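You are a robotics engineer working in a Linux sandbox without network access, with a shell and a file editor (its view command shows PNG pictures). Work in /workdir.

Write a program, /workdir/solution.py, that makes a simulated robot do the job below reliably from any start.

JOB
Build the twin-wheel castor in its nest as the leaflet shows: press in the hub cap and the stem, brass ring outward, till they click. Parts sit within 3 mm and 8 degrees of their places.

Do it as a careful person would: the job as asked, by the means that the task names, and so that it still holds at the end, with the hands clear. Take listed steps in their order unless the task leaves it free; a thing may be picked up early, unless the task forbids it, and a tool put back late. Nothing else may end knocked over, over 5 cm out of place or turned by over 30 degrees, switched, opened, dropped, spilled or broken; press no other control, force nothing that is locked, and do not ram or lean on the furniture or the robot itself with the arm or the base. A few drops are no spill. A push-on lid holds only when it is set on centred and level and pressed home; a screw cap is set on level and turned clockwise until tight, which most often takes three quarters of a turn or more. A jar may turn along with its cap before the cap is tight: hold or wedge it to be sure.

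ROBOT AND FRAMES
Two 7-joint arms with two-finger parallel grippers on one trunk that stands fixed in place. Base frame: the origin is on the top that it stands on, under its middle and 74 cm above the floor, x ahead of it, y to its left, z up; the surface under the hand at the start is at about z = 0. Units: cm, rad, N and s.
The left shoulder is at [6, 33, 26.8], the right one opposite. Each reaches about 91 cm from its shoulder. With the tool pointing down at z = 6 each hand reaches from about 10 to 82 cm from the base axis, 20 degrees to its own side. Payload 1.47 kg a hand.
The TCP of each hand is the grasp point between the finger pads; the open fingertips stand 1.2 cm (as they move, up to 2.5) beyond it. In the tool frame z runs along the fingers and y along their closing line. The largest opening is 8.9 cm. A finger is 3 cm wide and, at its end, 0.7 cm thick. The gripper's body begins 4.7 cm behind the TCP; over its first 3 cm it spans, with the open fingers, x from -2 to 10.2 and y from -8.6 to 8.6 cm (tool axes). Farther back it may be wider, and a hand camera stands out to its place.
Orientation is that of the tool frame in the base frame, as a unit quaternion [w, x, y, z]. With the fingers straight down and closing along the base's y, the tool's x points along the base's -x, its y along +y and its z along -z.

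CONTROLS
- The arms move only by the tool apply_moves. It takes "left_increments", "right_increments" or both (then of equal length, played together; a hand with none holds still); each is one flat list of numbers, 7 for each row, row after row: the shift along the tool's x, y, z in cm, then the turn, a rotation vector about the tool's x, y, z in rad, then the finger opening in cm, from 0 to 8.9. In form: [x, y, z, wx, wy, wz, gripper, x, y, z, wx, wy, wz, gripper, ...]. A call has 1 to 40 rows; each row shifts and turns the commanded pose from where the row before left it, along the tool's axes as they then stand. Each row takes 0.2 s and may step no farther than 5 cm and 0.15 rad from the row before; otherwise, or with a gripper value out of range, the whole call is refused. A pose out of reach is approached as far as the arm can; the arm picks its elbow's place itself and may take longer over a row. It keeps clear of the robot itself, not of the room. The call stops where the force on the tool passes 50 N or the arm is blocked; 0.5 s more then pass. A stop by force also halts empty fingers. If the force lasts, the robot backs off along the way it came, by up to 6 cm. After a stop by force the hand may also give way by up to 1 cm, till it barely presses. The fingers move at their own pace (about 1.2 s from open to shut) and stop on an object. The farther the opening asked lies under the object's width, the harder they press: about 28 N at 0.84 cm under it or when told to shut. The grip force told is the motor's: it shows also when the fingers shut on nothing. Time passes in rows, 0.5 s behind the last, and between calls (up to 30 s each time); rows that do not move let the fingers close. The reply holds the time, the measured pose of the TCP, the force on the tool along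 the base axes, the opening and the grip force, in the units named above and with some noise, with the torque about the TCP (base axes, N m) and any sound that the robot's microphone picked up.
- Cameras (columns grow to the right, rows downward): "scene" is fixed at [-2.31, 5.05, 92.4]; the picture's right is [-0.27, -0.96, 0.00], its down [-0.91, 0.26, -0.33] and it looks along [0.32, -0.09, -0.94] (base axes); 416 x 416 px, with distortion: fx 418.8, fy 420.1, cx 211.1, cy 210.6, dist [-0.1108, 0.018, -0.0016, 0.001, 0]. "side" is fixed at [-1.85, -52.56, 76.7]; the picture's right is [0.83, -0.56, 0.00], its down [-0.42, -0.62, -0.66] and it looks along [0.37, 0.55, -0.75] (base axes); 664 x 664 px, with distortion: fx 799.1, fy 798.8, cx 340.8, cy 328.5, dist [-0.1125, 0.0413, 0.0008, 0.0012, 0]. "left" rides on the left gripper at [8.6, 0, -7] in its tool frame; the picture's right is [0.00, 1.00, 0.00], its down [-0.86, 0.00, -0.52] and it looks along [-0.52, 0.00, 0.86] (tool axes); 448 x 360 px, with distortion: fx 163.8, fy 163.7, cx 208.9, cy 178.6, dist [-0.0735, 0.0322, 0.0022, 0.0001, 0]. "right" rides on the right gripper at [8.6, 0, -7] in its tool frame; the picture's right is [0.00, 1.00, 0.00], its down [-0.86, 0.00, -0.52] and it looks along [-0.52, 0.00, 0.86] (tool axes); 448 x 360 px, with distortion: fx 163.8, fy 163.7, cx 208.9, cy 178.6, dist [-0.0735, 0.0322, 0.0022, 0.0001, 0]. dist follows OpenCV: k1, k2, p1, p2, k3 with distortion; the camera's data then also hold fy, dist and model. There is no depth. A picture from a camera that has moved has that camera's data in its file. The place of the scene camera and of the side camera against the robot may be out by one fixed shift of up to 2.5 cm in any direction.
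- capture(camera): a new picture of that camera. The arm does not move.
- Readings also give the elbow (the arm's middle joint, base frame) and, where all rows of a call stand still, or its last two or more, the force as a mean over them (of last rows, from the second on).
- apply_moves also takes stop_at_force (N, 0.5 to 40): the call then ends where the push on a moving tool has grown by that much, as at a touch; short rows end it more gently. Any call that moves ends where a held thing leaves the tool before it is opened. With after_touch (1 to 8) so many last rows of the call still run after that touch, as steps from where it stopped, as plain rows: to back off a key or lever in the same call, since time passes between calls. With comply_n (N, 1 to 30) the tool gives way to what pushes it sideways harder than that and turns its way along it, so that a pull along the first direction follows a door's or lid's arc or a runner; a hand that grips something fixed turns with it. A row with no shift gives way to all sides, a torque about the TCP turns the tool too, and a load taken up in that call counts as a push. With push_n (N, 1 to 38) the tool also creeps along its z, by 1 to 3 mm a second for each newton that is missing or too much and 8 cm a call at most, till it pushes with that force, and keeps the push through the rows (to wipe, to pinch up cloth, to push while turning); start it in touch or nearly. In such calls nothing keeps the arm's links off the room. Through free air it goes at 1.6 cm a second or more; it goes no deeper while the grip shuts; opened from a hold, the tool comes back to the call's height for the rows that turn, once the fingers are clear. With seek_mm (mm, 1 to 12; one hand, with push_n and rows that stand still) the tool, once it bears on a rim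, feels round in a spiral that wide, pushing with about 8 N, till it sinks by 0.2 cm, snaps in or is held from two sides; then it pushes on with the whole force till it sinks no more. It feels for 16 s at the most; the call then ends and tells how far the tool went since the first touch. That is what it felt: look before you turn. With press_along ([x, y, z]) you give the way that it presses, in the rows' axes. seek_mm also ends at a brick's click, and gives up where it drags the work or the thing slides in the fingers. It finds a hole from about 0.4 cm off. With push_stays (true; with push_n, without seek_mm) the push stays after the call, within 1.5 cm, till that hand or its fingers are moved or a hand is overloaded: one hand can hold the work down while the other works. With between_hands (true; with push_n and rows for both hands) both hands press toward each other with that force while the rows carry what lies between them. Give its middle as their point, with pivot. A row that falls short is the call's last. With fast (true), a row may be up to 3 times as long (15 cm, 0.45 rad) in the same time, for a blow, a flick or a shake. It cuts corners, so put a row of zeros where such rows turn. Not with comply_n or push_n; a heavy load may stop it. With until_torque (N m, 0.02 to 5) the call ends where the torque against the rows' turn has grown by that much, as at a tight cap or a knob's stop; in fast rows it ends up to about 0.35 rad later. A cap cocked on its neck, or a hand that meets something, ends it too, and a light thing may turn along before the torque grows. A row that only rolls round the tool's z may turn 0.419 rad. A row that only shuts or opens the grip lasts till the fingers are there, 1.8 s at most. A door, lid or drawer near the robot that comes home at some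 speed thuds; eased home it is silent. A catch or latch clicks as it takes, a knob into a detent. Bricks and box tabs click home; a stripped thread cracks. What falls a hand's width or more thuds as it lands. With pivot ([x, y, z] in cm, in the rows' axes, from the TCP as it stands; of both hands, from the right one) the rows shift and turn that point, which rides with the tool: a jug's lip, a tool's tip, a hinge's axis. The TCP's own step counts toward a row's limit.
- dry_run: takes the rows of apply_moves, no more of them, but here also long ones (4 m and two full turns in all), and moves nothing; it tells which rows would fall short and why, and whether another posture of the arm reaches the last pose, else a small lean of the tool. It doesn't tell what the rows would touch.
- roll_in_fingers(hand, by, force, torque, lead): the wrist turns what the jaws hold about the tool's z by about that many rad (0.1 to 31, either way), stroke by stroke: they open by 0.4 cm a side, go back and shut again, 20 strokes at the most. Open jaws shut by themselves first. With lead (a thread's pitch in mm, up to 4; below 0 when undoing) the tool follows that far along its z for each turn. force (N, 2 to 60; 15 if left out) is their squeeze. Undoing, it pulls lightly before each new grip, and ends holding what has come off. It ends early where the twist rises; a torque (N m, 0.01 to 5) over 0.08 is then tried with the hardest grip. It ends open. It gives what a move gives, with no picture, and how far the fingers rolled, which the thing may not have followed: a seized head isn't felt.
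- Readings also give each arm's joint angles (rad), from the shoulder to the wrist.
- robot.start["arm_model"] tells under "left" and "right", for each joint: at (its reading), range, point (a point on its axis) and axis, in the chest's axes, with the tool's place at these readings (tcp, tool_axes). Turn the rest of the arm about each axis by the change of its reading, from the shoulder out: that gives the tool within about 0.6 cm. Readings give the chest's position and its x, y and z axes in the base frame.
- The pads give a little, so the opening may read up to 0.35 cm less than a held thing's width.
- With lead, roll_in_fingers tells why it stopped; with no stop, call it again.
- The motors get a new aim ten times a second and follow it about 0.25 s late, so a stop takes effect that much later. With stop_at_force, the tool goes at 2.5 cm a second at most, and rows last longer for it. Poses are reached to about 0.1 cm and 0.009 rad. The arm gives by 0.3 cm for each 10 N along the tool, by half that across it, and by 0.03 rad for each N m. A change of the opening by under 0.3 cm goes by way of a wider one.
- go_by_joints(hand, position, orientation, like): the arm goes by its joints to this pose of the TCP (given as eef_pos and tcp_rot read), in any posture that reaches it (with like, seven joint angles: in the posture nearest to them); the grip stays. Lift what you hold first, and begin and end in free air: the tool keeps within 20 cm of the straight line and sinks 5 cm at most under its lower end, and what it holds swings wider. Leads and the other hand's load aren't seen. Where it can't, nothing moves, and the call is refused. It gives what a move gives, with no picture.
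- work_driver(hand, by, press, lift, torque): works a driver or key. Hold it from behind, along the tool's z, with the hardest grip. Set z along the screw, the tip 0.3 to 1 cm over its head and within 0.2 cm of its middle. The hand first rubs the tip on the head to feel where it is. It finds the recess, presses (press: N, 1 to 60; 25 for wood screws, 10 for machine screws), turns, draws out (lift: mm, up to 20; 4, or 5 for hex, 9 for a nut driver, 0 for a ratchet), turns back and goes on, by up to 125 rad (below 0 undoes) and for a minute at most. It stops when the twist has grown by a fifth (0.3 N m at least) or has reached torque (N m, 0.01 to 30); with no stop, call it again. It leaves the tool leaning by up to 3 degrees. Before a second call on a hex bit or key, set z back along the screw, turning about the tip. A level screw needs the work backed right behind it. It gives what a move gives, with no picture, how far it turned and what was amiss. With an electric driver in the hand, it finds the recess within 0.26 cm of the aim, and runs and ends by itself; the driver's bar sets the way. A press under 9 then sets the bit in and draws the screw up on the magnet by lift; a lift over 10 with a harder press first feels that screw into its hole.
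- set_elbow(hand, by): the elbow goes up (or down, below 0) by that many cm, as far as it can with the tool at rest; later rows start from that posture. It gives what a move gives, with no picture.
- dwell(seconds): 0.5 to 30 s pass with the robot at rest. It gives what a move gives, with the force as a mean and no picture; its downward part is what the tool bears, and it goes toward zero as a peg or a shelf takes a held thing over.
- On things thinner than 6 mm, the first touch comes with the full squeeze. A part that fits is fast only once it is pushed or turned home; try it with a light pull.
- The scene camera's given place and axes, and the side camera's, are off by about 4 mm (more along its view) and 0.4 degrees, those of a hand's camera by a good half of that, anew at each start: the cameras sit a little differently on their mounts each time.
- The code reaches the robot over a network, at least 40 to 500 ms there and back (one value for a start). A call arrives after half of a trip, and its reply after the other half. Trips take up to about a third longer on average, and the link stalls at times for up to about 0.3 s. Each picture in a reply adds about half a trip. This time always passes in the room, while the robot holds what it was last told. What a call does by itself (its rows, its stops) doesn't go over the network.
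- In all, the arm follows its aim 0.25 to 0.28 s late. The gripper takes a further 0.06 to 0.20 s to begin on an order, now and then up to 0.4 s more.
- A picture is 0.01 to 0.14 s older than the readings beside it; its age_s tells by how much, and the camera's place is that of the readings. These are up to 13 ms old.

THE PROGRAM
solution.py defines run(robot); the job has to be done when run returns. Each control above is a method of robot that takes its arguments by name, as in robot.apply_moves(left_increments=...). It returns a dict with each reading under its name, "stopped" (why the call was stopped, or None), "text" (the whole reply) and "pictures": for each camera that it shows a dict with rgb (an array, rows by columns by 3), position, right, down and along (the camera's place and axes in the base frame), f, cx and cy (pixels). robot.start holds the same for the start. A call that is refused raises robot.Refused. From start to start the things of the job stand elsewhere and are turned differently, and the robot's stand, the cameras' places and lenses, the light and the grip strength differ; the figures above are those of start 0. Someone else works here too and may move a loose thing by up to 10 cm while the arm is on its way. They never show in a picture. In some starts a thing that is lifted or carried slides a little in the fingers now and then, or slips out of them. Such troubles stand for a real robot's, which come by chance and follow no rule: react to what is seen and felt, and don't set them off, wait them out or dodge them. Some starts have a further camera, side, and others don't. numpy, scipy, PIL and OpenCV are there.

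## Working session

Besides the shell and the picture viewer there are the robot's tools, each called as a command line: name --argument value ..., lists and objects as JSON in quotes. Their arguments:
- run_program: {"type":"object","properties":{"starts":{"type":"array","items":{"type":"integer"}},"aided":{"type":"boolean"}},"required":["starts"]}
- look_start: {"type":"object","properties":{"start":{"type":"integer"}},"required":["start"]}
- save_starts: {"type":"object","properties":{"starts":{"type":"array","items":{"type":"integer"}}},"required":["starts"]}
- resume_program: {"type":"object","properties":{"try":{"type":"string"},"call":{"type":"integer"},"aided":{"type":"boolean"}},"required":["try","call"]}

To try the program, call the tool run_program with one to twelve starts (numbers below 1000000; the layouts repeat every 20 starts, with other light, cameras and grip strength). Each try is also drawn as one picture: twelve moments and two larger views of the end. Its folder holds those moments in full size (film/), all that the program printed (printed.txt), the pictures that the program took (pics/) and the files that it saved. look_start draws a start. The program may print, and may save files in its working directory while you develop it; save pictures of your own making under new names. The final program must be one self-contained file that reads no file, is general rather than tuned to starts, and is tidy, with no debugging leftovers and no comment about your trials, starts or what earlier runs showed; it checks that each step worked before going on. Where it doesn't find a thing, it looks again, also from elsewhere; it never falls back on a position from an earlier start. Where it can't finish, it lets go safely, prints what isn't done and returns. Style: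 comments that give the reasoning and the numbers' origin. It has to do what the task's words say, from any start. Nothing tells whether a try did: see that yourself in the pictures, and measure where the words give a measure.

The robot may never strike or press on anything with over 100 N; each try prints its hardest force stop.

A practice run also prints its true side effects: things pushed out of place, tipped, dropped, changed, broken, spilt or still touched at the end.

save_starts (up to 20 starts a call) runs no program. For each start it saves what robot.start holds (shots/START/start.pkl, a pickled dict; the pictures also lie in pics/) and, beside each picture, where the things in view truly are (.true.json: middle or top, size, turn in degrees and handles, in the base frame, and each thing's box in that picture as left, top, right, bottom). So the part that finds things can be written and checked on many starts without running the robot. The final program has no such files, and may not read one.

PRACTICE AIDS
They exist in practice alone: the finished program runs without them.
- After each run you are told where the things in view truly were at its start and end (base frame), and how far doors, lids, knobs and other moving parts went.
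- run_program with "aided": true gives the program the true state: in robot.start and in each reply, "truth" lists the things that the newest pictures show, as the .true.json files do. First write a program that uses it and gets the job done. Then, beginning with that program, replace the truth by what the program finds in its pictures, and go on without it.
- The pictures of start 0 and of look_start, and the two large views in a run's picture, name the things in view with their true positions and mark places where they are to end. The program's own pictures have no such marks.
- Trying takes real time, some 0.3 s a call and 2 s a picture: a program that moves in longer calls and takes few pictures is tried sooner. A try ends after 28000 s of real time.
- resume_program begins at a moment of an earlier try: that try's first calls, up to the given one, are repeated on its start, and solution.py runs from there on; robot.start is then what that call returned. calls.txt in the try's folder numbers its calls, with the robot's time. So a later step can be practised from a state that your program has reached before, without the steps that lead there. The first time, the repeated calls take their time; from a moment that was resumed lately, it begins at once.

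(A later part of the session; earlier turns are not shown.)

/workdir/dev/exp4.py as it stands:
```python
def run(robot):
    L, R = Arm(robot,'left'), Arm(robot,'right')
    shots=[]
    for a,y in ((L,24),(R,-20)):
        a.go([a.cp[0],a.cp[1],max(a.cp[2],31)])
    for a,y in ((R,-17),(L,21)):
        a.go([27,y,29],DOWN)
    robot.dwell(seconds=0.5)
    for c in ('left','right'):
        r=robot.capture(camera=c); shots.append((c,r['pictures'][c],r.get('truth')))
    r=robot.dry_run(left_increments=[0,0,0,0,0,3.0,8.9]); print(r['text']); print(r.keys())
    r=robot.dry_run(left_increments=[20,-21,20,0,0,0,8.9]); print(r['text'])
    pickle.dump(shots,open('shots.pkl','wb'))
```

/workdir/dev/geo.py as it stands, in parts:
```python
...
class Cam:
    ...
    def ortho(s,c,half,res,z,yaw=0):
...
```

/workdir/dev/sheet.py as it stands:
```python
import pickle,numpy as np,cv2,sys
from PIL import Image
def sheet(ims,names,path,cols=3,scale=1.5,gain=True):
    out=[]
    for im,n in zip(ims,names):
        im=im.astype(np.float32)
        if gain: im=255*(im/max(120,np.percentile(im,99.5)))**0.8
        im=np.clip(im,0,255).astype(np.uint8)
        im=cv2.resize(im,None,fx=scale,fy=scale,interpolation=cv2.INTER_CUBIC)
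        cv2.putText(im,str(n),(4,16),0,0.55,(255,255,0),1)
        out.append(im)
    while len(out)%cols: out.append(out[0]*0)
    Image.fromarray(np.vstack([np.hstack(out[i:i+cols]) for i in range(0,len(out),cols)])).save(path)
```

run_program --starts '[0,1,2,3,4,5,6,7,8,9]'

```text
start 0: the program ran to its end; ended at 8 s after 9 calls; force stops 0; side effects: none; picture: runs/006_start0/film.png
truly, at the start (base frame, cm): axle pin middle [21.0, 4.9, 3.0], turned -33.0 degrees; tyred wheel middle [34.5, 5.7, 0.8], turned 59.0 degrees; tyred wheel middle [35.1, -17.9, 0.8], turned 167.0 degrees; castor fork middle [32.5, 16.7, 0.9], turned 112.0 degrees; hub cap middle [30.0, -29.6, 0.6], turned 143.0 degrees; castor stem middle [28.6, -24.1, 0.7], turned 3.0 degrees; leaflet middle [60.0, 1.8, 13.3], turned -85.0 degrees
truly, at the end (base frame, cm): axle pin middle [21.0, 4.9, 3.0], turned -33.0 degrees; tyred wheel middle [34.5, 5.7, 0.8], turned 59.0 degrees; tyred wheel middle [35.1, -17.9, 0.8], turned 167.0 degrees; castor fork middle [32.5, 16.7, 0.9], turned 112.0 degrees; hub cap middle [30.0, -29.6, 0.6], turned 143.0 degrees; castor stem middle [28.6, -24.1, 0.7], turned 3.0 degrees; leaflet middle [60.0, 1.8, 13.3], turned -85.0 degrees
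left go [38.82  5.17 32.75] at [38.82  5.19 32.75] rot err [0.    0.    0.002] F [-0.2 -0.3 -0.3] w 8.87 stop None [] 0.9
right go [ 40.34 -31.8   31.  ] at [ 40.41 -31.75  31.06] rot err [ 0.    -0.002  0.   ] F [ 0.5  0.6 -0.4] w 8.89 stop None [] 1.9
right go [ 27. -17.  29.] at [ 26.95 -17.14  29.06] rot err [-0.002 -0.004 -0.002] F [ 0.  -1.   0.1] w 8.89 stop None [] 3.8
left go [27. 21. 29.] at [26.91 20.96 28.67] rot err [-0.004 -0.002 -0.002] F [-0.3 -0.7 -0.5] w 8.87 stop None [] 5.7
left hand would fall short: row 1 (row 1: the arm would meet the robot's body; short by 0.1 cm and 0.698 rad; another posture of the arm reaches the last pose)
dict_keys(['stopped', 'text', 'left hand would fall short', 'pictures'])
left hand would fall short: row 1 (row 1: the arm would meet the robot's body; short by 4.4 cm and 0.0 rad; no clear posture reaches the last pose from here; it does with the tool turned by [-0.524, 0.0, 0.0] rad about the base axes)

start 1: the program ran to its end; ended at 7 s after 9 calls; force stops 0; side effects: none; picture: runs/006_start1/film.png
truly, at the start (base frame, cm): axle pin middle [18.2, 15.8, 3.0], turned 61.0 degrees; tyred wheel middle [42.4, 27.2, 0.8], turned 153.0 degrees; tyred wheel middle [24.2, -8.8, 0.8], turned -25.0 degrees; castor fork middle [33.0, 38.6, 0.9], turned 87.0 degrees; hub cap middle [31.5, 20.7, 0.6], turned -150.0 degrees; castor stem middle [33.9, -6.4, 0.7], turned -12.0 degrees; leaflet middle [58.7, 13.0, 13.3], turned -92.0 degrees
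truly, at the end (base frame, cm): axle pin middle [18.2, 15.8, 3.0], turned 61.0 degrees; tyred wheel middle [42.4, 27.2, 0.8], turned 153.0 degrees; tyred wheel middle [24.2, -8.8, 0.8], turned -25.0 degrees; castor fork middle [33.0, 38.6, 0.9], turned 87.0 degrees; hub cap middle [31.5, 20.7, 0.6], turned -150.0 degrees; castor stem middle [33.9, -6.4, 0.7], turned -12.0 degrees; leaflet middle [58.7, 13.0, 13.3], turned -92.0 degrees
left go [36.43 28.53 36.08] at [36.42 28.55 36.08] rot err [0. 0. 0.] F [ 0.  -0.3 -0.2] w 8.85 stop None [] 0.8
right go [38.82 -5.28 31.  ] at [38.92 -5.21 30.96] rot err [0. 0. 0.] F [-1.1  0.  -0.6] w 8.88 stop None [] 1.7
right go [ 27. -17.  29.] at [ 27.04 -17.06  29.  ] rot err [ 0.002 -0.002 -0.002] F [-0.2 -0.1 -0.9] w 8.88 stop None [] 3.5
left go [27. 21. 29.] at [26.98 21.05 28.86] rot err [ 0.004 -0.002  0.   ] F [-1.1 -0.4 -0.4] w 8.85 stop None [] 4.9
left hand would fall short: row 1 (row 1: the arm would meet the robot's body; short by 0.0 cm and 0.698 rad; another posture of the arm reaches the last pose)
dict_keys(['stopped', 'text', 'left hand would fall short', 'pictures'])
left hand would fall short: row 1 (row 1: the arm would meet the robot's body; short by 4.4 cm and 0.0 rad; no clear posture reaches the last pose from here; it does with the tool turned by [-0.524, 0.0, 0.0] rad about the base axes)

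start 2: the program ran to its end; ended at 7 s after 9 calls; force stops 0; side effects: none; picture: runs/006_start2/film.png
truly, at the start (base frame, cm): axle pin middle [16.7, 4.3, 3.0], turned 138.0 degrees; tyred wheel middle [33.8, 18.2, 0.8], turned 133.0 degrees; tyred wheel middle [10.5, -9.8, 0.8], turned -178.0 degrees; castor fork middle [17.0, 17.7, 0.9], turned 117.0 degrees; hub cap middle [21.6, -13.7, 0.6], turned 59.0 degrees; castor stem middle [10.0, -18.5, 0.7], turned -33.0 degrees; leaflet middle [49.8, -8.5, 13.3], turned -87.0 degrees
truly, at the end (base frame, cm): axle pin middle [16.7, 4.3, 3.0], turned 138.0 degrees; tyred wheel middle [33.8, 18.2, 0.8], turned 133.0 degrees; tyred wheel middle [10.5, -9.8, 0.8], turned -178.0 degrees; castor fork middle [17.0, 17.7, 0.9], turned 117.0 degrees; hub cap middle [21.6, -13.7, 0.6], turned 59.0 degrees; castor stem middle [10.0, -18.5, 0.7], turned -33.0 degrees; leaflet middle [49.8, -8.5, 13.3], turned -87.0 degrees
left go [46.25  1.18 33.45] at [46.25  1.2  33.45] rot err [0. 0. 0.] F [-0.5 -0.2 -0.2] w 8.89 stop None [] 0.8
right go [ 33.86 -31.54  36.62] at [ 33.88 -31.52  36.62] rot err [0. 0. 0.] F [ 0.1 -0.4  0. ] w 8.86 stop None [] 1.7
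right go [ 27. -17.  29.] at [ 26.97 -17.03  29.02] rot err [-0.004 -0.002 -0.002] F [-0.2 -0.1 -0.1] w 8.86 stop None [] 3.3
left go [27. 21. 29.] at [27.01 20.98 29.09] rot err [-0.004 -0.004  0.   ] F [ 0.2 -0.2 -0.2] w 8.89 stop None [] 5.3
left hand would fall short: row 1 (row 1: the arm would meet the robot's body; short by 0.0 cm and 0.698 rad; another posture of the arm reaches the last pose)
dict_keys(['stopped', 'text', 'left hand would fall short', 'pictures'])
left hand would fall short: row 1 (row 1: the arm would meet the robot's body; short by 4.4 cm and 0.0 rad; no clear posture reaches the last pose from here; it does with the tool turned by [-0.524, 0.0, 0.0] rad about the base axes)

start 3: the program ran to its end; ended at 7 s after 9 calls; force stops 0; side effects: none; picture: runs/006_start3/film.png
truly, at the start (base frame, cm): axle pin middle [20.7, 18.6, 3.0], turned 61.0 degrees; tyred wheel middle [41.0, 4.7, 0.8], turned 147.0 degrees; tyred wheel middle [21.5, 6.8, 0.8], turned -139.0 degrees; castor fork middle [38.7, 22.2, 0.9], turned 74.0 degrees; hub cap middle [38.9, -16.0, 0.6], turned 51.0 degrees; castor stem middle [37.4, -6.3, 0.7], turned -43.0 degrees; leaflet middle [56.3, 11.9, 13.3], turned -91.0 degrees
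truly, at the end (base frame, cm): axle pin middle [20.7, 18.6, 3.0], turned 61.0 degrees; tyred wheel middle [41.0, 4.7, 0.8], turned 147.0 degrees; tyred wheel middle [21.5, 6.8, 0.8], turned -139.0 degrees; castor fork middle [38.7, 22.2, 0.9], turned 74.0 degrees; hub cap middle [38.9, -16.0, 0.6], turned 51.0 degrees; castor stem middle [37.4, -6.3, 0.7], turned -43.0 degrees; leaflet middle [56.3, 11.9, 13.3], turned -91.0 degrees
left go [39.74 23.74 31.  ] at [39.72 23.68 31.02] rot err [ 0.     0.    -0.002] F [0.2 0.  0.2] w 8.88 stop None [] 0.9
right go [ 36.87 -13.2   31.28] at [ 36.87 -13.2   31.28] rot err [0. 0. 0.] F [-0.8 -0.4 -0.1] w 8.88 stop None [] 1.7
right go [ 27. -17.  29.] at [ 26.93 -17.07  28.97] rot err [ 0.002 -0.004 -0.002] F [ 0.2  0.2 -0.4] w 8.88 stop None [] 3.0
left go [27. 21. 29.] at [27.01 21.   29.02] rot err [ 0.002 -0.004  0.   ] F [-0.3  0.7  0.6] w 8.88 stop None [] 4.4
left hand would fall short: row 1 (row 1: the arm would meet the robot's body; short by 0.0 cm and 0.698 rad; another posture of the arm reaches the last pose)
dict_keys(['stopped', 'text', 'left hand would fall short', 'pictures'])
left hand would fall short: row 1 (row 1: the arm would meet the robot's body; short by 4.5 cm and 0.0 rad; no clear posture reaches the last pose from here; it does with the tool turned by [-0.524, 0.0, 0.0] rad about the base axes)

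start 4: the program ran to its end; ended at 11 s after 9 calls; force stops 0; side effects: none; picture: runs/006_start4/film.png
truly, at the start (base frame, cm): axle pin middle [21.1, -4.3, 3.0], turned 140.0 degrees; tyred wheel middle [19.8, 11.4, 0.8], turned -20.0 degrees; tyred wheel middle [38.6, 11.8, 0.8], turned 124.0 degrees; castor fork middle [31.9, 27.9, 0.9], turned 109.0 degrees; hub cap middle [22.1, -24.2, 0.6], turned -29.0 degrees; castor stem middle [26.9, -17.0, 0.7], turned 22.0 degrees; leaflet middle [55.0, -1.4, 13.3], turned -85.0 degrees
truly, at the end (base frame, cm): axle pin middle [21.1, -4.3, 3.0], turned 140.0 degrees; tyred wheel middle [19.8, 11.4, 0.8], turned -20.0 degrees; tyred wheel middle [38.6, 11.8, 0.8], turned 124.0 degrees; castor fork middle [31.9, 27.9, 0.9], turned 109.0 degrees; hub cap middle [22.1, -24.2, 0.6], turned -29.0 degrees; castor stem middle [26.9, -17.0, 0.7], turned 22.0 degrees; leaflet middle [55.0, -1.4, 13.3], turned -85.0 degrees
left go [44.83 11.52 31.  ] at [44.74 11.58 31.04] rot err [0. 0. 0.] F [-0.7 -0.1 -0.2] w 8.89 stop None [] 1.1
right go [ 39.69 -23.78  31.  ] at [ 39.75 -23.79  31.  ] rot err [0. 0. 0.] F [-0.3  0.8  0.2] w 8.88 stop None [] 2.4
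right go [ 27. -17.  29.] at [ 26.99 -16.84  28.97] rot err [-0.004 -0.006 -0.002] F [0.4 0.1 0. ] w 8.88 stop None [] 4.2
left go [27. 21. 29.] at [27.01 21.08 29.06] rot err [ 0.    -0.002  0.   ] F [-0.5 -1.   0.3] w 8.89 stop None [] 6.6
left hand would fall short: row 1 (row 1: the arm would meet the robot's body; short by 0.0 cm and 0.698 rad; another posture of the arm reaches the last pose)
dict_keys(['stopped', 'text', 'left hand would fall short', 'pictures'])
left hand would fall short: row 1 (row 1: the arm would meet the robot's body; short by 4.4 cm and 0.0 rad; no clear posture reaches the last pose from here; it does with the tool turned by [-0.524, 0.0, 0.0] rad about the base axes)

start 5: the program ran to its end; ended at 8 s after 9 calls; force stops 0; side effects: none; picture: runs/006_start5/film.png
truly, at the start (base frame, cm): axle pin middle [41.7, 11.9, 3.0], turned -123.0 degrees; tyred wheel middle [20.4, 18.6, 0.8], turned -86.0 degrees; tyred wheel middle [32.6, -33.6, 0.8], turned -11.0 degrees; castor fork middle [34.5, 21.0, 0.9], turned 95.0 degrees; hub cap middle [42.4, -12.9, 0.6], turned 178.0 degrees; castor stem middle [23.3, -18.0, 0.7], turned -20.0 degrees; leaflet middle [55.6, 8.0, 13.3], turned -90.0 degrees
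truly, at the end (base frame, cm): axle pin middle [41.7, 11.9, 3.0], turned -123.0 degrees; tyred wheel middle [20.4, 18.6, 0.8], turned -86.0 degrees; tyred wheel middle [32.6, -33.6, 0.8], turned -11.0 degrees; castor fork middle [34.5, 21.0, 0.9], turned 95.0 degrees; hub cap middle [42.4, -12.9, 0.6], turned 178.0 degrees; castor stem middle [23.3, -18.0, 0.7], turned -20.0 degrees; leaflet middle [55.6, 8.0, 13.3], turned -90.0 degrees
left go [38.45  7.35 33.06] at [38.45  7.37 33.06] rot err [0. 0. 0.] F [-0.2 -0.3 -0.5] w 8.89 stop None [] 0.9
right go [ 36.91 -27.95  31.55] at [ 36.92 -27.94  31.55] rot err [-0.     0.     0.002] F [ 0.2 -0.3 -0.1] w 8.89 stop None [] 1.7
right go [ 27. -17.  29.] at [ 27.03 -17.08  29.16] rot err [-0.006 -0.004 -0.002] F [ 0.3 -0.2 -0.3] w 8.89 stop None [] 3.2
left go [27. 21. 29.] at [26.94 20.97 29.19] rot err [ 0.     0.    -0.002] F [0.1 0.6 0.3] w 8.89 stop None [] 5.6
left hand would fall short: row 1 (row 1: the arm would meet the robot's body; short by 0.0 cm and 0.698 rad; another posture of the arm reaches the last pose)
dict_keys(['stopped', 'text', 'left hand would fall short', 'pictures'])
left hand would fall short: row 1 (row 1: the arm would meet the robot's body; short by 4.4 cm and 0.0 rad; no clear posture reaches the last pose from here; it does with the tool turned by [-0.524, 0.0, 0.0] rad about the base axes)

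start 6: the program ran to its end; ended at 10 s after 9 calls; force stops 0; side effects: none; picture: runs/006_start6/film.png
truly, at the start (base frame, cm): axle pin middle [19.3, 11.6, 3.0], turned -122.0 degrees; tyred wheel middle [25.8, 15.5, 0.8], turned -2.0 degrees; tyred wheel middle [23.3, -4.6, 0.8], turned -89.0 degrees; castor fork middle [24.6, 30.6, 0.9], turned 110.0 degrees; hub cap middle [36.5, 3.8, 0.6], turned -60.0 degrees; castor stem middle [35.5, -4.5, 0.7], turned 24.0 degrees; leaflet middle [58.0, 7.6, 13.3], turned -78.0 degrees
truly, at the end (base frame, cm): axle pin middle [19.3, 11.6, 3.0], turned -122.0 degrees; tyred wheel middle [25.8, 15.5, 0.8], turned -2.0 degrees; tyred wheel middle [23.3, -4.6, 0.8], turned -89.0 degrees; castor fork middle [24.6, 30.6, 0.9], turned 110.0 degrees; hub cap middle [36.5, 3.8, 0.6], turned -60.0 degrees; castor stem middle [35.5, -4.5, 0.7], turned 24.0 degrees; leaflet middle [58.0, 7.6, 13.3], turned -78.0 degrees
left go [39.67 23.82 31.57] at [39.66 23.83 31.57] rot err [0. 0. 0.] F [-0.7  1.1  0. ] w 8.88 stop None [] 1.0
right go [38.42 -7.62 36.26] at [38.42 -7.6  36.26] rot err [0. 0. 0.] F [ 0.1 -0.6  0.3] w 8.87 stop None [] 2.1
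right go [ 27. -17.  29.] at [ 26.99 -17.17  28.85] rot err [ 0.    -0.002  0.   ] F [-0.4  0.3  0.1] w 8.87 stop None [] 4.2
left go [27. 21. 29.] at [26.83 21.32 28.81] rot err [ 0.002 -0.006  0.   ] F [ 0.7 -0.8  0.4] w 8.88 stop None [] 5.9
left hand would fall short: row 1 (row 1: the arm would meet the robot's body; short by 0.1 cm and 0.698 rad; another posture of the arm reaches the last pose)
dict_keys(['stopped', 'text', 'left hand would fall short', 'pictures'])
left hand would fall short: row 1 (row 1: the arm would meet the robot's body; short by 4.4 cm and 0.0 rad; no clear posture reaches the last pose from here; it does with the tool turned by [-0.524, 0.0, 0.0] rad about the base axes)

start 7: the program ran to its end; ended at 7 s after 9 calls; force stops 0; side effects: none; picture: runs/006_start7/film.png
truly, at the start (base frame, cm): axle pin middle [18.6, 10.9, 3.0], turned 27.0 degrees; tyred wheel middle [23.6, 17.8, 0.8], turned 47.0 degrees; tyred wheel middle [22.2, -14.4, 0.8], turned 36.0 degrees; castor fork middle [19.2, 31.0, 0.9], turned 111.0 degrees; hub cap middle [11.6, 11.9, 0.6], turned -65.0 degrees; castor stem middle [27.6, -2.2, 0.7], turned 1.0 degrees; leaflet middle [50.0, -3.0, 13.3], turned -72.0 degrees
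truly, at the end (base frame, cm): axle pin middle [18.6, 10.9, 3.0], turned 27.0 degrees; tyred wheel middle [23.6, 17.8, 0.8], turned 47.0 degrees; tyred wheel middle [22.2, -14.4, 0.8], turned 36.0 degrees; castor fork middle [19.2, 31.0, 0.9], turned 111.0 degrees; hub cap middle [11.6, 11.9, 0.6], turned -65.0 degrees; castor stem middle [27.6, -2.2, 0.7], turned 1.0 degrees; leaflet middle [50.0, -3.0, 13.3], turned -72.0 degrees
left go [37.9  26.56 34.67] at [37.89 26.58 34.67] rot err [0. 0. 0.] F [-0.2 -1.  -0.7] w 8.89 stop None [] 0.9
right go [ 43.98 -14.4   31.  ] at [ 43.9  -14.32  31.05] rot err [0.    0.    0.002] F [ 0.  -0.4 -0.9] w 8.88 stop None [] 2.0
right go [ 27. -17.  29.] at [ 27.08 -17.24  29.03] rot err [ 0.002 -0.006 -0.002] F [ 0.8 -0.1  0.8] w 8.88 stop None [] 3.7
left go [27. 21. 29.] at [27.02 21.08 28.9 ] rot err [ 0.002 -0.004  0.   ] F [-0.4 -0.2 -1.1] w 8.89 stop None [] 5.2
left hand would fall short: row 1 (row 1: the arm would meet the robot's body; short by 0.0 cm and 0.698 rad; another posture of the arm reaches the last pose)
dict_keys(['stopped', 'text', 'left hand would fall short', 'pictures'])
left hand would fall short: row 1 (row 1: the arm would meet the robot's body; short by 4.4 cm and 0.0 rad; no clear posture reaches the last pose from here; it does with the tool turned by [-0.524, 0.0, 0.0] rad about the base axes)

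start 8: the program ran to its end; ended at 7 s after 9 calls; force stops 0; side effects: none; picture: runs/006_start8/film.png
truly, at the start (base frame, cm): axle pin middle [36.2, 10.8, 3.0], turned -118.0 degrees; tyred wheel middle [26.1, -7.6, 0.8], turned 25.0 degrees; tyred wheel middle [26.7, -17.8, 0.8], turned -83.0 degrees; castor fork middle [36.6, 21.6, 0.9], turned 135.0 degrees; hub cap middle [18.8, 0.0, 0.6], turned 49.0 degrees; castor stem middle [33.9, -9.9, 0.7], turned -2.0 degrees; leaflet middle [56.8, -4.5, 13.3], turned -88.0 degrees
truly, at the end (base frame, cm): axle pin middle [36.2, 10.8, 3.0], turned -118.0 degrees; tyred wheel middle [26.1, -7.6, 0.8], turned 25.0 degrees; tyred wheel middle [26.7, -17.8, 0.8], turned -83.0 degrees; castor fork middle [36.6, 21.6, 0.9], turned 135.0 degrees; hub cap middle [18.8, 0.0, 0.6], turned 49.0 degrees; castor stem middle [33.9, -9.9, 0.7], turned -2.0 degrees; leaflet middle [56.8, -4.5, 13.3], turned -88.0 degrees
left go [35.81 15.76 33.3 ] at [35.81 15.78 33.3 ] rot err [0. 0. 0.] F [ 0.7 -0.1  0.1] w 8.88 stop None [] 0.9
right go [ 42.5  -18.32  31.  ] at [ 42.44 -18.34  30.94] rot err [ 0.     0.    -0.002] F [ 0.9  0.  -0.1] w 8.88 stop None [] 1.7
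right go [ 27. -17.  29.] at [ 27.14 -16.99  29.04] rot err [0. 0. 0.] F [1.2 0.  0.8] w 8.88 stop None [] 4.0
left go [27. 21. 29.] at [26.94 21.23 28.69] rot err [ 0.    -0.002  0.   ] F [0.6 0.4 0.2] w 8.88 stop None [] 5.4
left hand would fall short: row 1 (row 1: the arm would meet the robot's body; short by 0.1 cm and 0.698 rad; another posture of the arm reaches the last pose)
dict_keys(['stopped', 'text', 'left hand would fall short', 'pictures'])
left hand would fall short: row 1 (row 1: the arm would meet the robot's body; short by 4.4 cm and 0.0 rad; no clear posture reaches the last pose from here; it does with the tool turned by [-0.524, 0.0, 0.0] rad about the base axes)

start 9: the program ran to its end; ended at 8 s after 9 calls; force stops 0; side effects: none; picture: runs/006_start9/film.png
truly, at the start (base frame, cm): axle pin middle [23.7, 5.3, 3.0], turned -81.0 degrees; tyred wheel middle [19.0, 19.9, 0.8], turned 21.0 degrees; tyred wheel middle [25.2, -3.0, 0.8], turned -131.0 degrees; castor fork middle [28.5, 22.3, 0.9], turned 135.0 degrees; hub cap middle [35.4, -26.3, 0.6], turned 81.0 degrees; castor stem middle [25.8, -15.3, 0.7], turned -32.0 degrees; leaflet middle [53.6, -2.4, 13.3], turned -74.0 degrees
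truly, at the end (base frame, cm): axle pin middle [23.7, 5.3, 3.0], turned -81.0 degrees; tyred wheel middle [19.0, 19.9, 0.8], turned 21.0 degrees; tyred wheel middle [25.2, -3.0, 0.8], turned -131.0 degrees; castor fork middle [28.5, 22.3, 0.9], turned 135.0 degrees; hub cap middle [35.4, -26.3, 0.6], turned 81.0 degrees; castor stem middle [25.8, -15.3, 0.7], turned -32.0 degrees; leaflet middle [53.6, -2.4, 13.3], turned -74.0 degrees
left go [38.86  4.82 33.1 ] at [38.85  4.83 33.11] rot err [0. 0. 0.] F [ 0.4  0.  -0.4] w 8.85 stop None [] 1.0
right go [ 39.07 -24.8   31.  ] at [ 39.09 -24.79  31.04] rot err [-0.    -0.002  0.   ] F [-0.5 -0.2 -0.7] w 8.89 stop None [] 1.9
right go [ 27. -17.  29.] at [ 26.98 -17.07  28.97] rot err [-0.002 -0.006 -0.002] F [0.2 0.6 0.2] w 8.89 stop None [] 3.4
left go [27. 21. 29.] at [27.02 21.08 28.92] rot err [ 0.     0.002 -0.002] F [-0.3 -1.6 -0.2] w 8.85 stop None [] 5.5
left hand would fall short: row 1 (row 1: the arm would meet the robot's body; short by 0.0 cm and 0.698 rad; another posture of the arm reaches the last pose)
dict_keys(['stopped', 'text', 'left hand would fall short', 'pictures'])
left hand would fall short: row 1 (row 1: the arm would meet the robot's body; short by 4.5 cm and 0.0 rad; no clear posture reaches the last pose from here; it does with the tool turned by [-0.524, 0.0, 0.0] rad about the base axes)
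```

```bash
cd /workdir; sed -i '/dry_run/d' dev/exp4.py; (echo 'print=lambda *a,**k:None'; cat dev/base0.py dev/exp4.py) > solution.py
```

```text
(no output)
```

run_program --starts '[10,11,12,13,14,15,16,17,18,19]' --aided true

```text
start 10: the program ran to its end; ended at 7 s after 7 calls; force stops 0; side effects: none; picture: runs/007_start10/film.png
truly, at the start (base frame, cm): axle pin middle [40.7, 9.2, 3.0], turned 161.0 degrees; tyred wheel middle [42.8, -4.3, 0.8], turned -80.0 degrees; tyred wheel middle [15.8, -7.3, 0.8], turned -128.0 degrees; castor fork middle [29.5, 15.2, 0.9], turned 156.0 degrees; hub cap middle [41.7, -14.0, 0.6], turned 4.0 degrees; castor stem middle [32.8, -23.8, 0.7], turned -9.0 degrees; leaflet middle [59.7, -5.7, 13.3], turned -91.0 degrees
truly, at the end (base frame, cm): axle pin middle [40.7, 9.2, 3.0], turned 161.0 degrees; tyred wheel middle [42.8, -4.3, 0.8], turned -80.0 degrees; tyred wheel middle [15.8, -7.3, 0.8], turned -128.0 degrees; castor fork middle [29.5, 15.2, 0.9], turned 156.0 degrees; hub cap middle [41.7, -14.0, 0.6], turned 4.0 degrees; castor stem middle [32.8, -23.8, 0.7], turned -9.0 degrees; leaflet middle [59.7, -5.7, 13.3], turned -91.0 degrees

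start 11: the program ran to its end; ended at 7 s after 7 calls; force stops 0; side effects: none; picture: runs/007_start11/film.png
truly, at the start (base frame, cm): axle pin middle [36.3, 22.2, 3.0], turned -164.0 degrees; tyred wheel middle [13.9, 7.7, 0.8], turned -115.0 degrees; tyred wheel middle [21.4, -29.6, 0.8], turned -90.0 degrees; castor fork middle [28.6, 12.4, 0.9], turned 79.0 degrees; hub cap middle [19.1, -10.3, 0.6], turned -63.0 degrees; castor stem middle [31.7, -7.4, 0.7], turned -38.0 degrees; leaflet middle [51.5, 8.7, 13.3], turned -91.0 degrees
truly, at the end (base frame, cm): axle pin middle [36.3, 22.2, 3.0], turned -164.0 degrees; tyred wheel middle [13.9, 7.7, 0.8], turned -115.0 degrees; tyred wheel middle [21.4, -29.6, 0.8], turned -90.0 degrees; castor fork middle [28.6, 12.4, 0.9], turned 79.0 degrees; hub cap middle [19.1, -10.3, 0.6], turned -63.0 degrees; castor stem middle [31.7, -7.4, 0.7], turned -38.0 degrees; leaflet middle [51.5, 8.7, 13.3], turned -91.0 degrees

start 12: the program ran to its end; ended at 7 s after 7 calls; force stops 0; side effects: none; picture: runs/007_start12/film.png
truly, at the start (base frame, cm): axle pin middle [28.3, 32.0, 3.0], turned 145.0 degrees; tyred wheel middle [46.9, 29.0, 0.8], turned 166.0 degrees; tyred wheel middle [22.5, -27.8, 0.8], turned 156.0 degrees; castor fork middle [35.3, 26.6, 0.9], turned 105.0 degrees; hub cap middle [26.3, -13.6, 0.6], turned -29.0 degrees; castor stem middle [27.1, -5.1, 0.7], turned 12.0 degrees; leaflet middle [49.8, -4.9, 13.3], turned -98.0 degrees
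truly, at the end (base frame, cm): axle pin middle [28.3, 32.0, 3.0], turned 145.0 degrees; tyred wheel middle [46.9, 29.0, 0.8], turned 166.0 degrees; tyred wheel middle [22.5, -27.8, 0.8], turned 156.0 degrees; castor fork middle [35.3, 26.6, 0.9], turned 105.0 degrees; hub cap middle [26.3, -13.6, 0.6], turned -29.0 degrees; castor stem middle [27.1, -5.1, 0.7], turned 12.0 degrees; leaflet middle [49.8, -4.9, 13.3], turned -98.0 degrees

start 13: the program ran to its end; ended at 7 s after 7 calls; force stops 0; side effects: none; picture: runs/007_start13/film.png
truly, at the start (base frame, cm): axle pin middle [26.1, 6.4, 3.0], turned -156.0 degrees; tyred wheel middle [31.6, 26.1, 0.8], turned 91.0 degrees; tyred wheel middle [12.8, 2.8, 0.8], turned 22.0 degrees; castor fork middle [18.8, 41.3, 0.9], turned 152.0 degrees; hub cap middle [37.2, -14.1, 0.6], turned -68.0 degrees; castor stem middle [36.0, -3.4, 0.7], turned -42.0 degrees; leaflet middle [54.3, 23.4, 13.3], turned -75.0 degrees
truly, at the end (base frame, cm): axle pin middle [26.1, 6.4, 3.0], turned -156.0 degrees; tyred wheel middle [31.6, 26.1, 0.8], turned 91.0 degrees; tyred wheel middle [12.8, 2.8, 0.8], turned 22.0 degrees; castor fork middle [18.8, 41.3, 0.9], turned 152.0 degrees; hub cap middle [37.2, -14.1, 0.6], turned -68.0 degrees; castor stem middle [36.0, -3.4, 0.7], turned -42.0 degrees; leaflet middle [54.3, 23.4, 13.3], turned -75.0 degrees

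start 14: the program ran to its end; ended at 9 s after 7 calls; force stops 0; side effects: none; picture: runs/007_start14/film.png
truly, at the start (base frame, cm): axle pin middle [13.7, 16.1, 3.0], turned 168.0 degrees; tyred wheel middle [27.2, 15.7, 0.8], turned 176.0 degrees; tyred wheel middle [26.6, -2.8, 0.8], turned -102.0 degrees; castor fork middle [35.8, 30.5, 0.9], turned 133.0 degrees; hub cap middle [25.8, 7.2, 0.6], turned 1.0 degrees; castor stem middle [40.2, 2.9, 0.7], turned -25.0 degrees; leaflet middle [54.3, 12.7, 13.3], turned -87.0 degrees
truly, at the end (base frame, cm): axle pin middle [13.7, 16.1, 3.0], turned 168.0 degrees; tyred wheel middle [27.2, 15.7, 0.8], turned 176.0 degrees; tyred wheel middle [26.6, -2.8, 0.8], turned -102.0 degrees; castor fork middle [35.8, 30.5, 0.9], turned 133.0 degrees; hub cap middle [25.8, 7.2, 0.6], turned 1.0 degrees; castor stem middle [40.2, 2.9, 0.7], turned -25.0 degrees; leaflet middle [54.3, 12.7, 13.3], turned -87.0 degrees

start 15: the program ran to its end; ended at 7 s after 7 calls; force stops 0; side effects: none; picture: runs/007_start15/film.png
truly, at the start (base frame, cm): axle pin middle [10.2, 11.9, 3.0], turned -68.0 degrees; tyred wheel middle [25.3, 5.5, 0.8], turned -90.0 degrees; tyred wheel middle [15.5, -8.3, 0.8], turned 99.0 degrees; castor fork middle [24.3, 17.5, 0.9], turned 151.0 degrees; hub cap middle [22.7, -6.6, 0.6], turned -80.0 degrees; castor stem middle [29.3, -7.5, 0.7], turned -34.0 degrees; leaflet middle [53.8, -9.2, 13.3], turned -77.0 degrees
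truly, at the end (base frame, cm): axle pin middle [10.2, 11.9, 3.0], turned -68.0 degrees; tyred wheel middle [25.3, 5.5, 0.8], turned -90.0 degrees; tyred wheel middle [15.5, -8.3, 0.8], turned 99.0 degrees; castor fork middle [24.3, 17.5, 0.9], turned 151.0 degrees; hub cap middle [22.7, -6.6, 0.6], turned -80.0 degrees; castor stem middle [29.3, -7.5, 0.7], turned -34.0 degrees; leaflet middle [53.8, -9.2, 13.3], turned -77.0 degrees

start 16: the program ran to its end; ended at 7 s after 7 calls; force stops 0; side effects: none; picture: runs/007_start16/film.png
truly, at the start (base frame, cm): axle pin middle [41.7, 0.0, 3.0], turned -67.0 degrees; tyred wheel middle [32.0, 10.6, 0.8], turned 178.0 degrees; tyred wheel middle [38.6, -23.2, 0.8], turned 61.0 degrees; castor fork middle [37.1, 24.4, 0.9], turned 90.0 degrees; hub cap middle [23.7, -8.2, 0.6], turned 151.0 degrees; castor stem middle [35.1, -15.6, 0.7], turned 17.0 degrees; leaflet middle [60.6, 2.7, 13.3], turned -78.0 degrees
truly, at the end (base frame, cm): axle pin middle [41.7, 0.0, 3.0], turned -67.0 degrees; tyred wheel middle [32.0, 10.6, 0.8], turned 178.0 degrees; tyred wheel middle [38.6, -23.2, 0.8], turned 61.0 degrees; castor fork middle [37.1, 24.4, 0.9], turned 90.0 degrees; hub cap middle [23.7, -8.2, 0.6], turned 151.0 degrees; castor stem middle [35.1, -15.6, 0.7], turned 17.0 degrees; leaflet middle [60.6, 2.7, 13.3], turned -78.0 degrees

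start 17: the program ran to its end; ended at 7 s after 7 calls; force stops 0; side effects: none; picture: runs/007_start17/film.png
truly, at the start (base frame, cm): axle pin middle [24.6, -6.6, 3.0], turned -124.0 degrees; tyred wheel middle [40.2, -20.7, 0.8], turned 163.0 degrees; tyred wheel middle [41.1, -6.5, 0.8], turned -112.0 degrees; castor fork middle [32.9, 10.0, 0.9], turned 136.0 degrees; hub cap middle [15.5, 0.1, 0.6], turned -43.0 degrees; castor stem middle [24.5, -16.5, 0.7], turned 3.0 degrees; leaflet middle [58.7, -9.3, 13.3], turned -95.0 degrees
truly, at the end (base frame, cm): axle pin middle [24.6, -6.6, 3.0], turned -124.0 degrees; tyred wheel middle [40.2, -20.7, 0.8], turned 163.0 degrees; tyred wheel middle [41.1, -6.5, 0.8], turned -112.0 degrees; castor fork middle [32.9, 10.0, 0.9], turned 136.0 degrees; hub cap middle [15.5, 0.1, 0.6], turned -43.0 degrees; castor stem middle [24.5, -16.5, 0.7], turned 3.0 degrees; leaflet middle [58.7, -9.3, 13.3], turned -95.0 degrees

start 18: the program ran to its end; ended at 7 s after 7 calls; force stops 0; side effects: none; picture: runs/007_start18/film.png
truly, at the start (base frame, cm): axle pin middle [21.6, 20.0, 3.0], turned 124.0 degrees; tyred wheel middle [33.7, 3.4, 0.8], turned 69.0 degrees; tyred wheel middle [27.8, -19.6, 0.8], turned -172.0 degrees; castor fork middle [31.3, 15.1, 0.9], turned 135.0 degrees; hub cap middle [16.5, -12.9, 0.6], turned 91.0 degrees; castor stem middle [33.8, -21.8, 0.7], turned -24.0 degrees; leaflet middle [58.4, -9.1, 13.3], turned -104.0 degrees
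truly, at the end (base frame, cm): axle pin middle [21.6, 20.0, 3.0], turned 124.0 degrees; tyred wheel middle [33.7, 3.4, 0.8], turned 69.0 degrees; tyred wheel middle [27.8, -19.6, 0.8], turned -172.0 degrees; castor fork middle [31.3, 15.1, 0.9], turned 135.0 degrees; hub cap middle [16.5, -12.9, 0.6], turned 91.0 degrees; castor stem middle [33.8, -21.8, 0.7], turned -24.0 degrees; leaflet middle [58.4, -9.1, 13.3], turned -104.0 degrees

start 19: the program ran to its end; ended at 8 s after 7 calls; force stops 0; side effects: none; picture: runs/007_start19/film.png
truly, at the start (base frame, cm): axle pin middle [16.9, 29.6, 3.0], turned 43.0 degrees; tyred wheel middle [20.5, 6.7, 0.8], turned 31.0 degrees; tyred wheel middle [11.3, 0.2, 0.8], turned -128.0 degrees; castor fork middle [28.6, 21.9, 0.9], turned 158.0 degrees; hub cap middle [13.1, 17.9, 0.6], turned -132.0 degrees; castor stem middle [27.9, -3.2, 0.7], turned -14.0 degrees; leaflet middle [47.2, 2.5, 13.3], turned -95.0 degrees
truly, at the end (base frame, cm): axle pin middle [16.9, 29.6, 3.0], turned 43.0 degrees; tyred wheel middle [20.5, 6.7, 0.8], turned 31.0 degrees; tyred wheel middle [11.3, 0.2, 0.8], turned -128.0 degrees; castor fork middle [28.6, 21.9, 0.9], turned 158.0 degrees; hub cap middle [13.1, 17.9, 0.6], turned -132.0 degrees; castor stem middle [27.9, -3.2, 0.7], turned -14.0 degrees; leaflet middle [47.2, 2.5, 13.3], turned -95.0 degrees
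```

```bash
cd /workdir; python3 - <<'E'
import sys,glob; sys.path.insert(0,'dev')
from geo import *
from sheet import *
ims=[];nm=[]
for s in range(20):
    f=sorted(glob.glob(f'runs/00[67]_start{s}/shots.pkl'))[-1]
    sh=pickle.load(open(f,'rb'))
    a=Cam(sh[0][1]).ortho([30,2],48,4,0)[64:-96]; b=Cam(sh[1][1]).ortho([30,2],48,4,0)[64:-96]
    a[:,192:]=b[:,192:]
    ims.append(a); nm.append(s)
sheet(ims,nm,'v/a.png',5,1.0,False)
E
```

```text
(no output)
```

View /workdir/v/a.png

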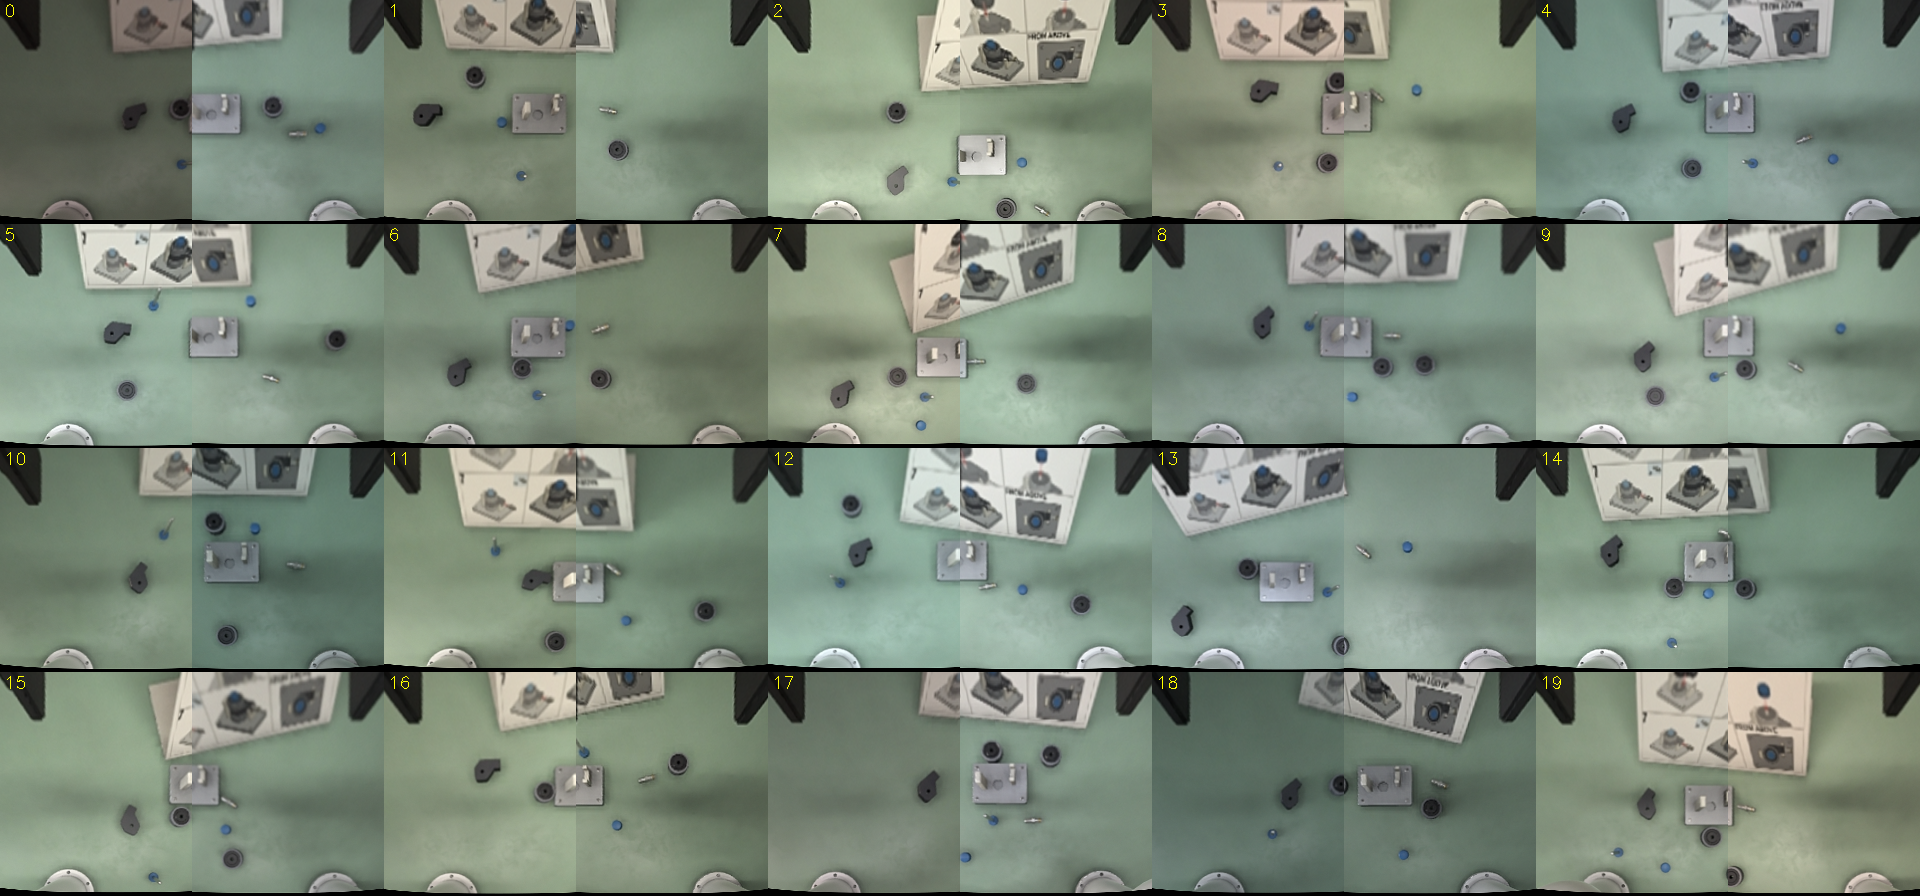

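```bash
cd /workdir; python3 - <<'E'
import sys,glob; sys.path.insert(0,'dev')
from geo import *
from sheet import *
ims=[];nm=[]
for s,k in ((0,0),(2,0),(5,0),(10,1),(17,0),(18,1),(7,0),(12,1)):
    f=sorted(glob.glob(f'runs/00[67]_start{s}/shots.pkl'))[-1]
    sh=pickle.load(open(f,'rb'))
    im=sh[k][1]['rgb'][:200].astype(np.float32)
    g=np.log(cv2.GaussianBlur(im,(0,0),0.8)+6)
    a=g[...,1]-0.5*(g[...,0]+g[...,2]); b=g[...,2]-g[...,0]
    a-=np.percentile(a,70); b-=np.median(b)
    im=np.clip(im*130/np.median(im.reshape(-1,3),0)*[0.9,1.1,0.95],0,255)
    ims+=[im.astype(np.uint8),np.repeat(np.clip(200+a*800,0,255)[...,None],3,2).astype(np.uint8)]
    nm+=[s,'a']
sheet(ims,nm,'v/a.png',4,1.0,False)
E
```

```text
(no output)
```

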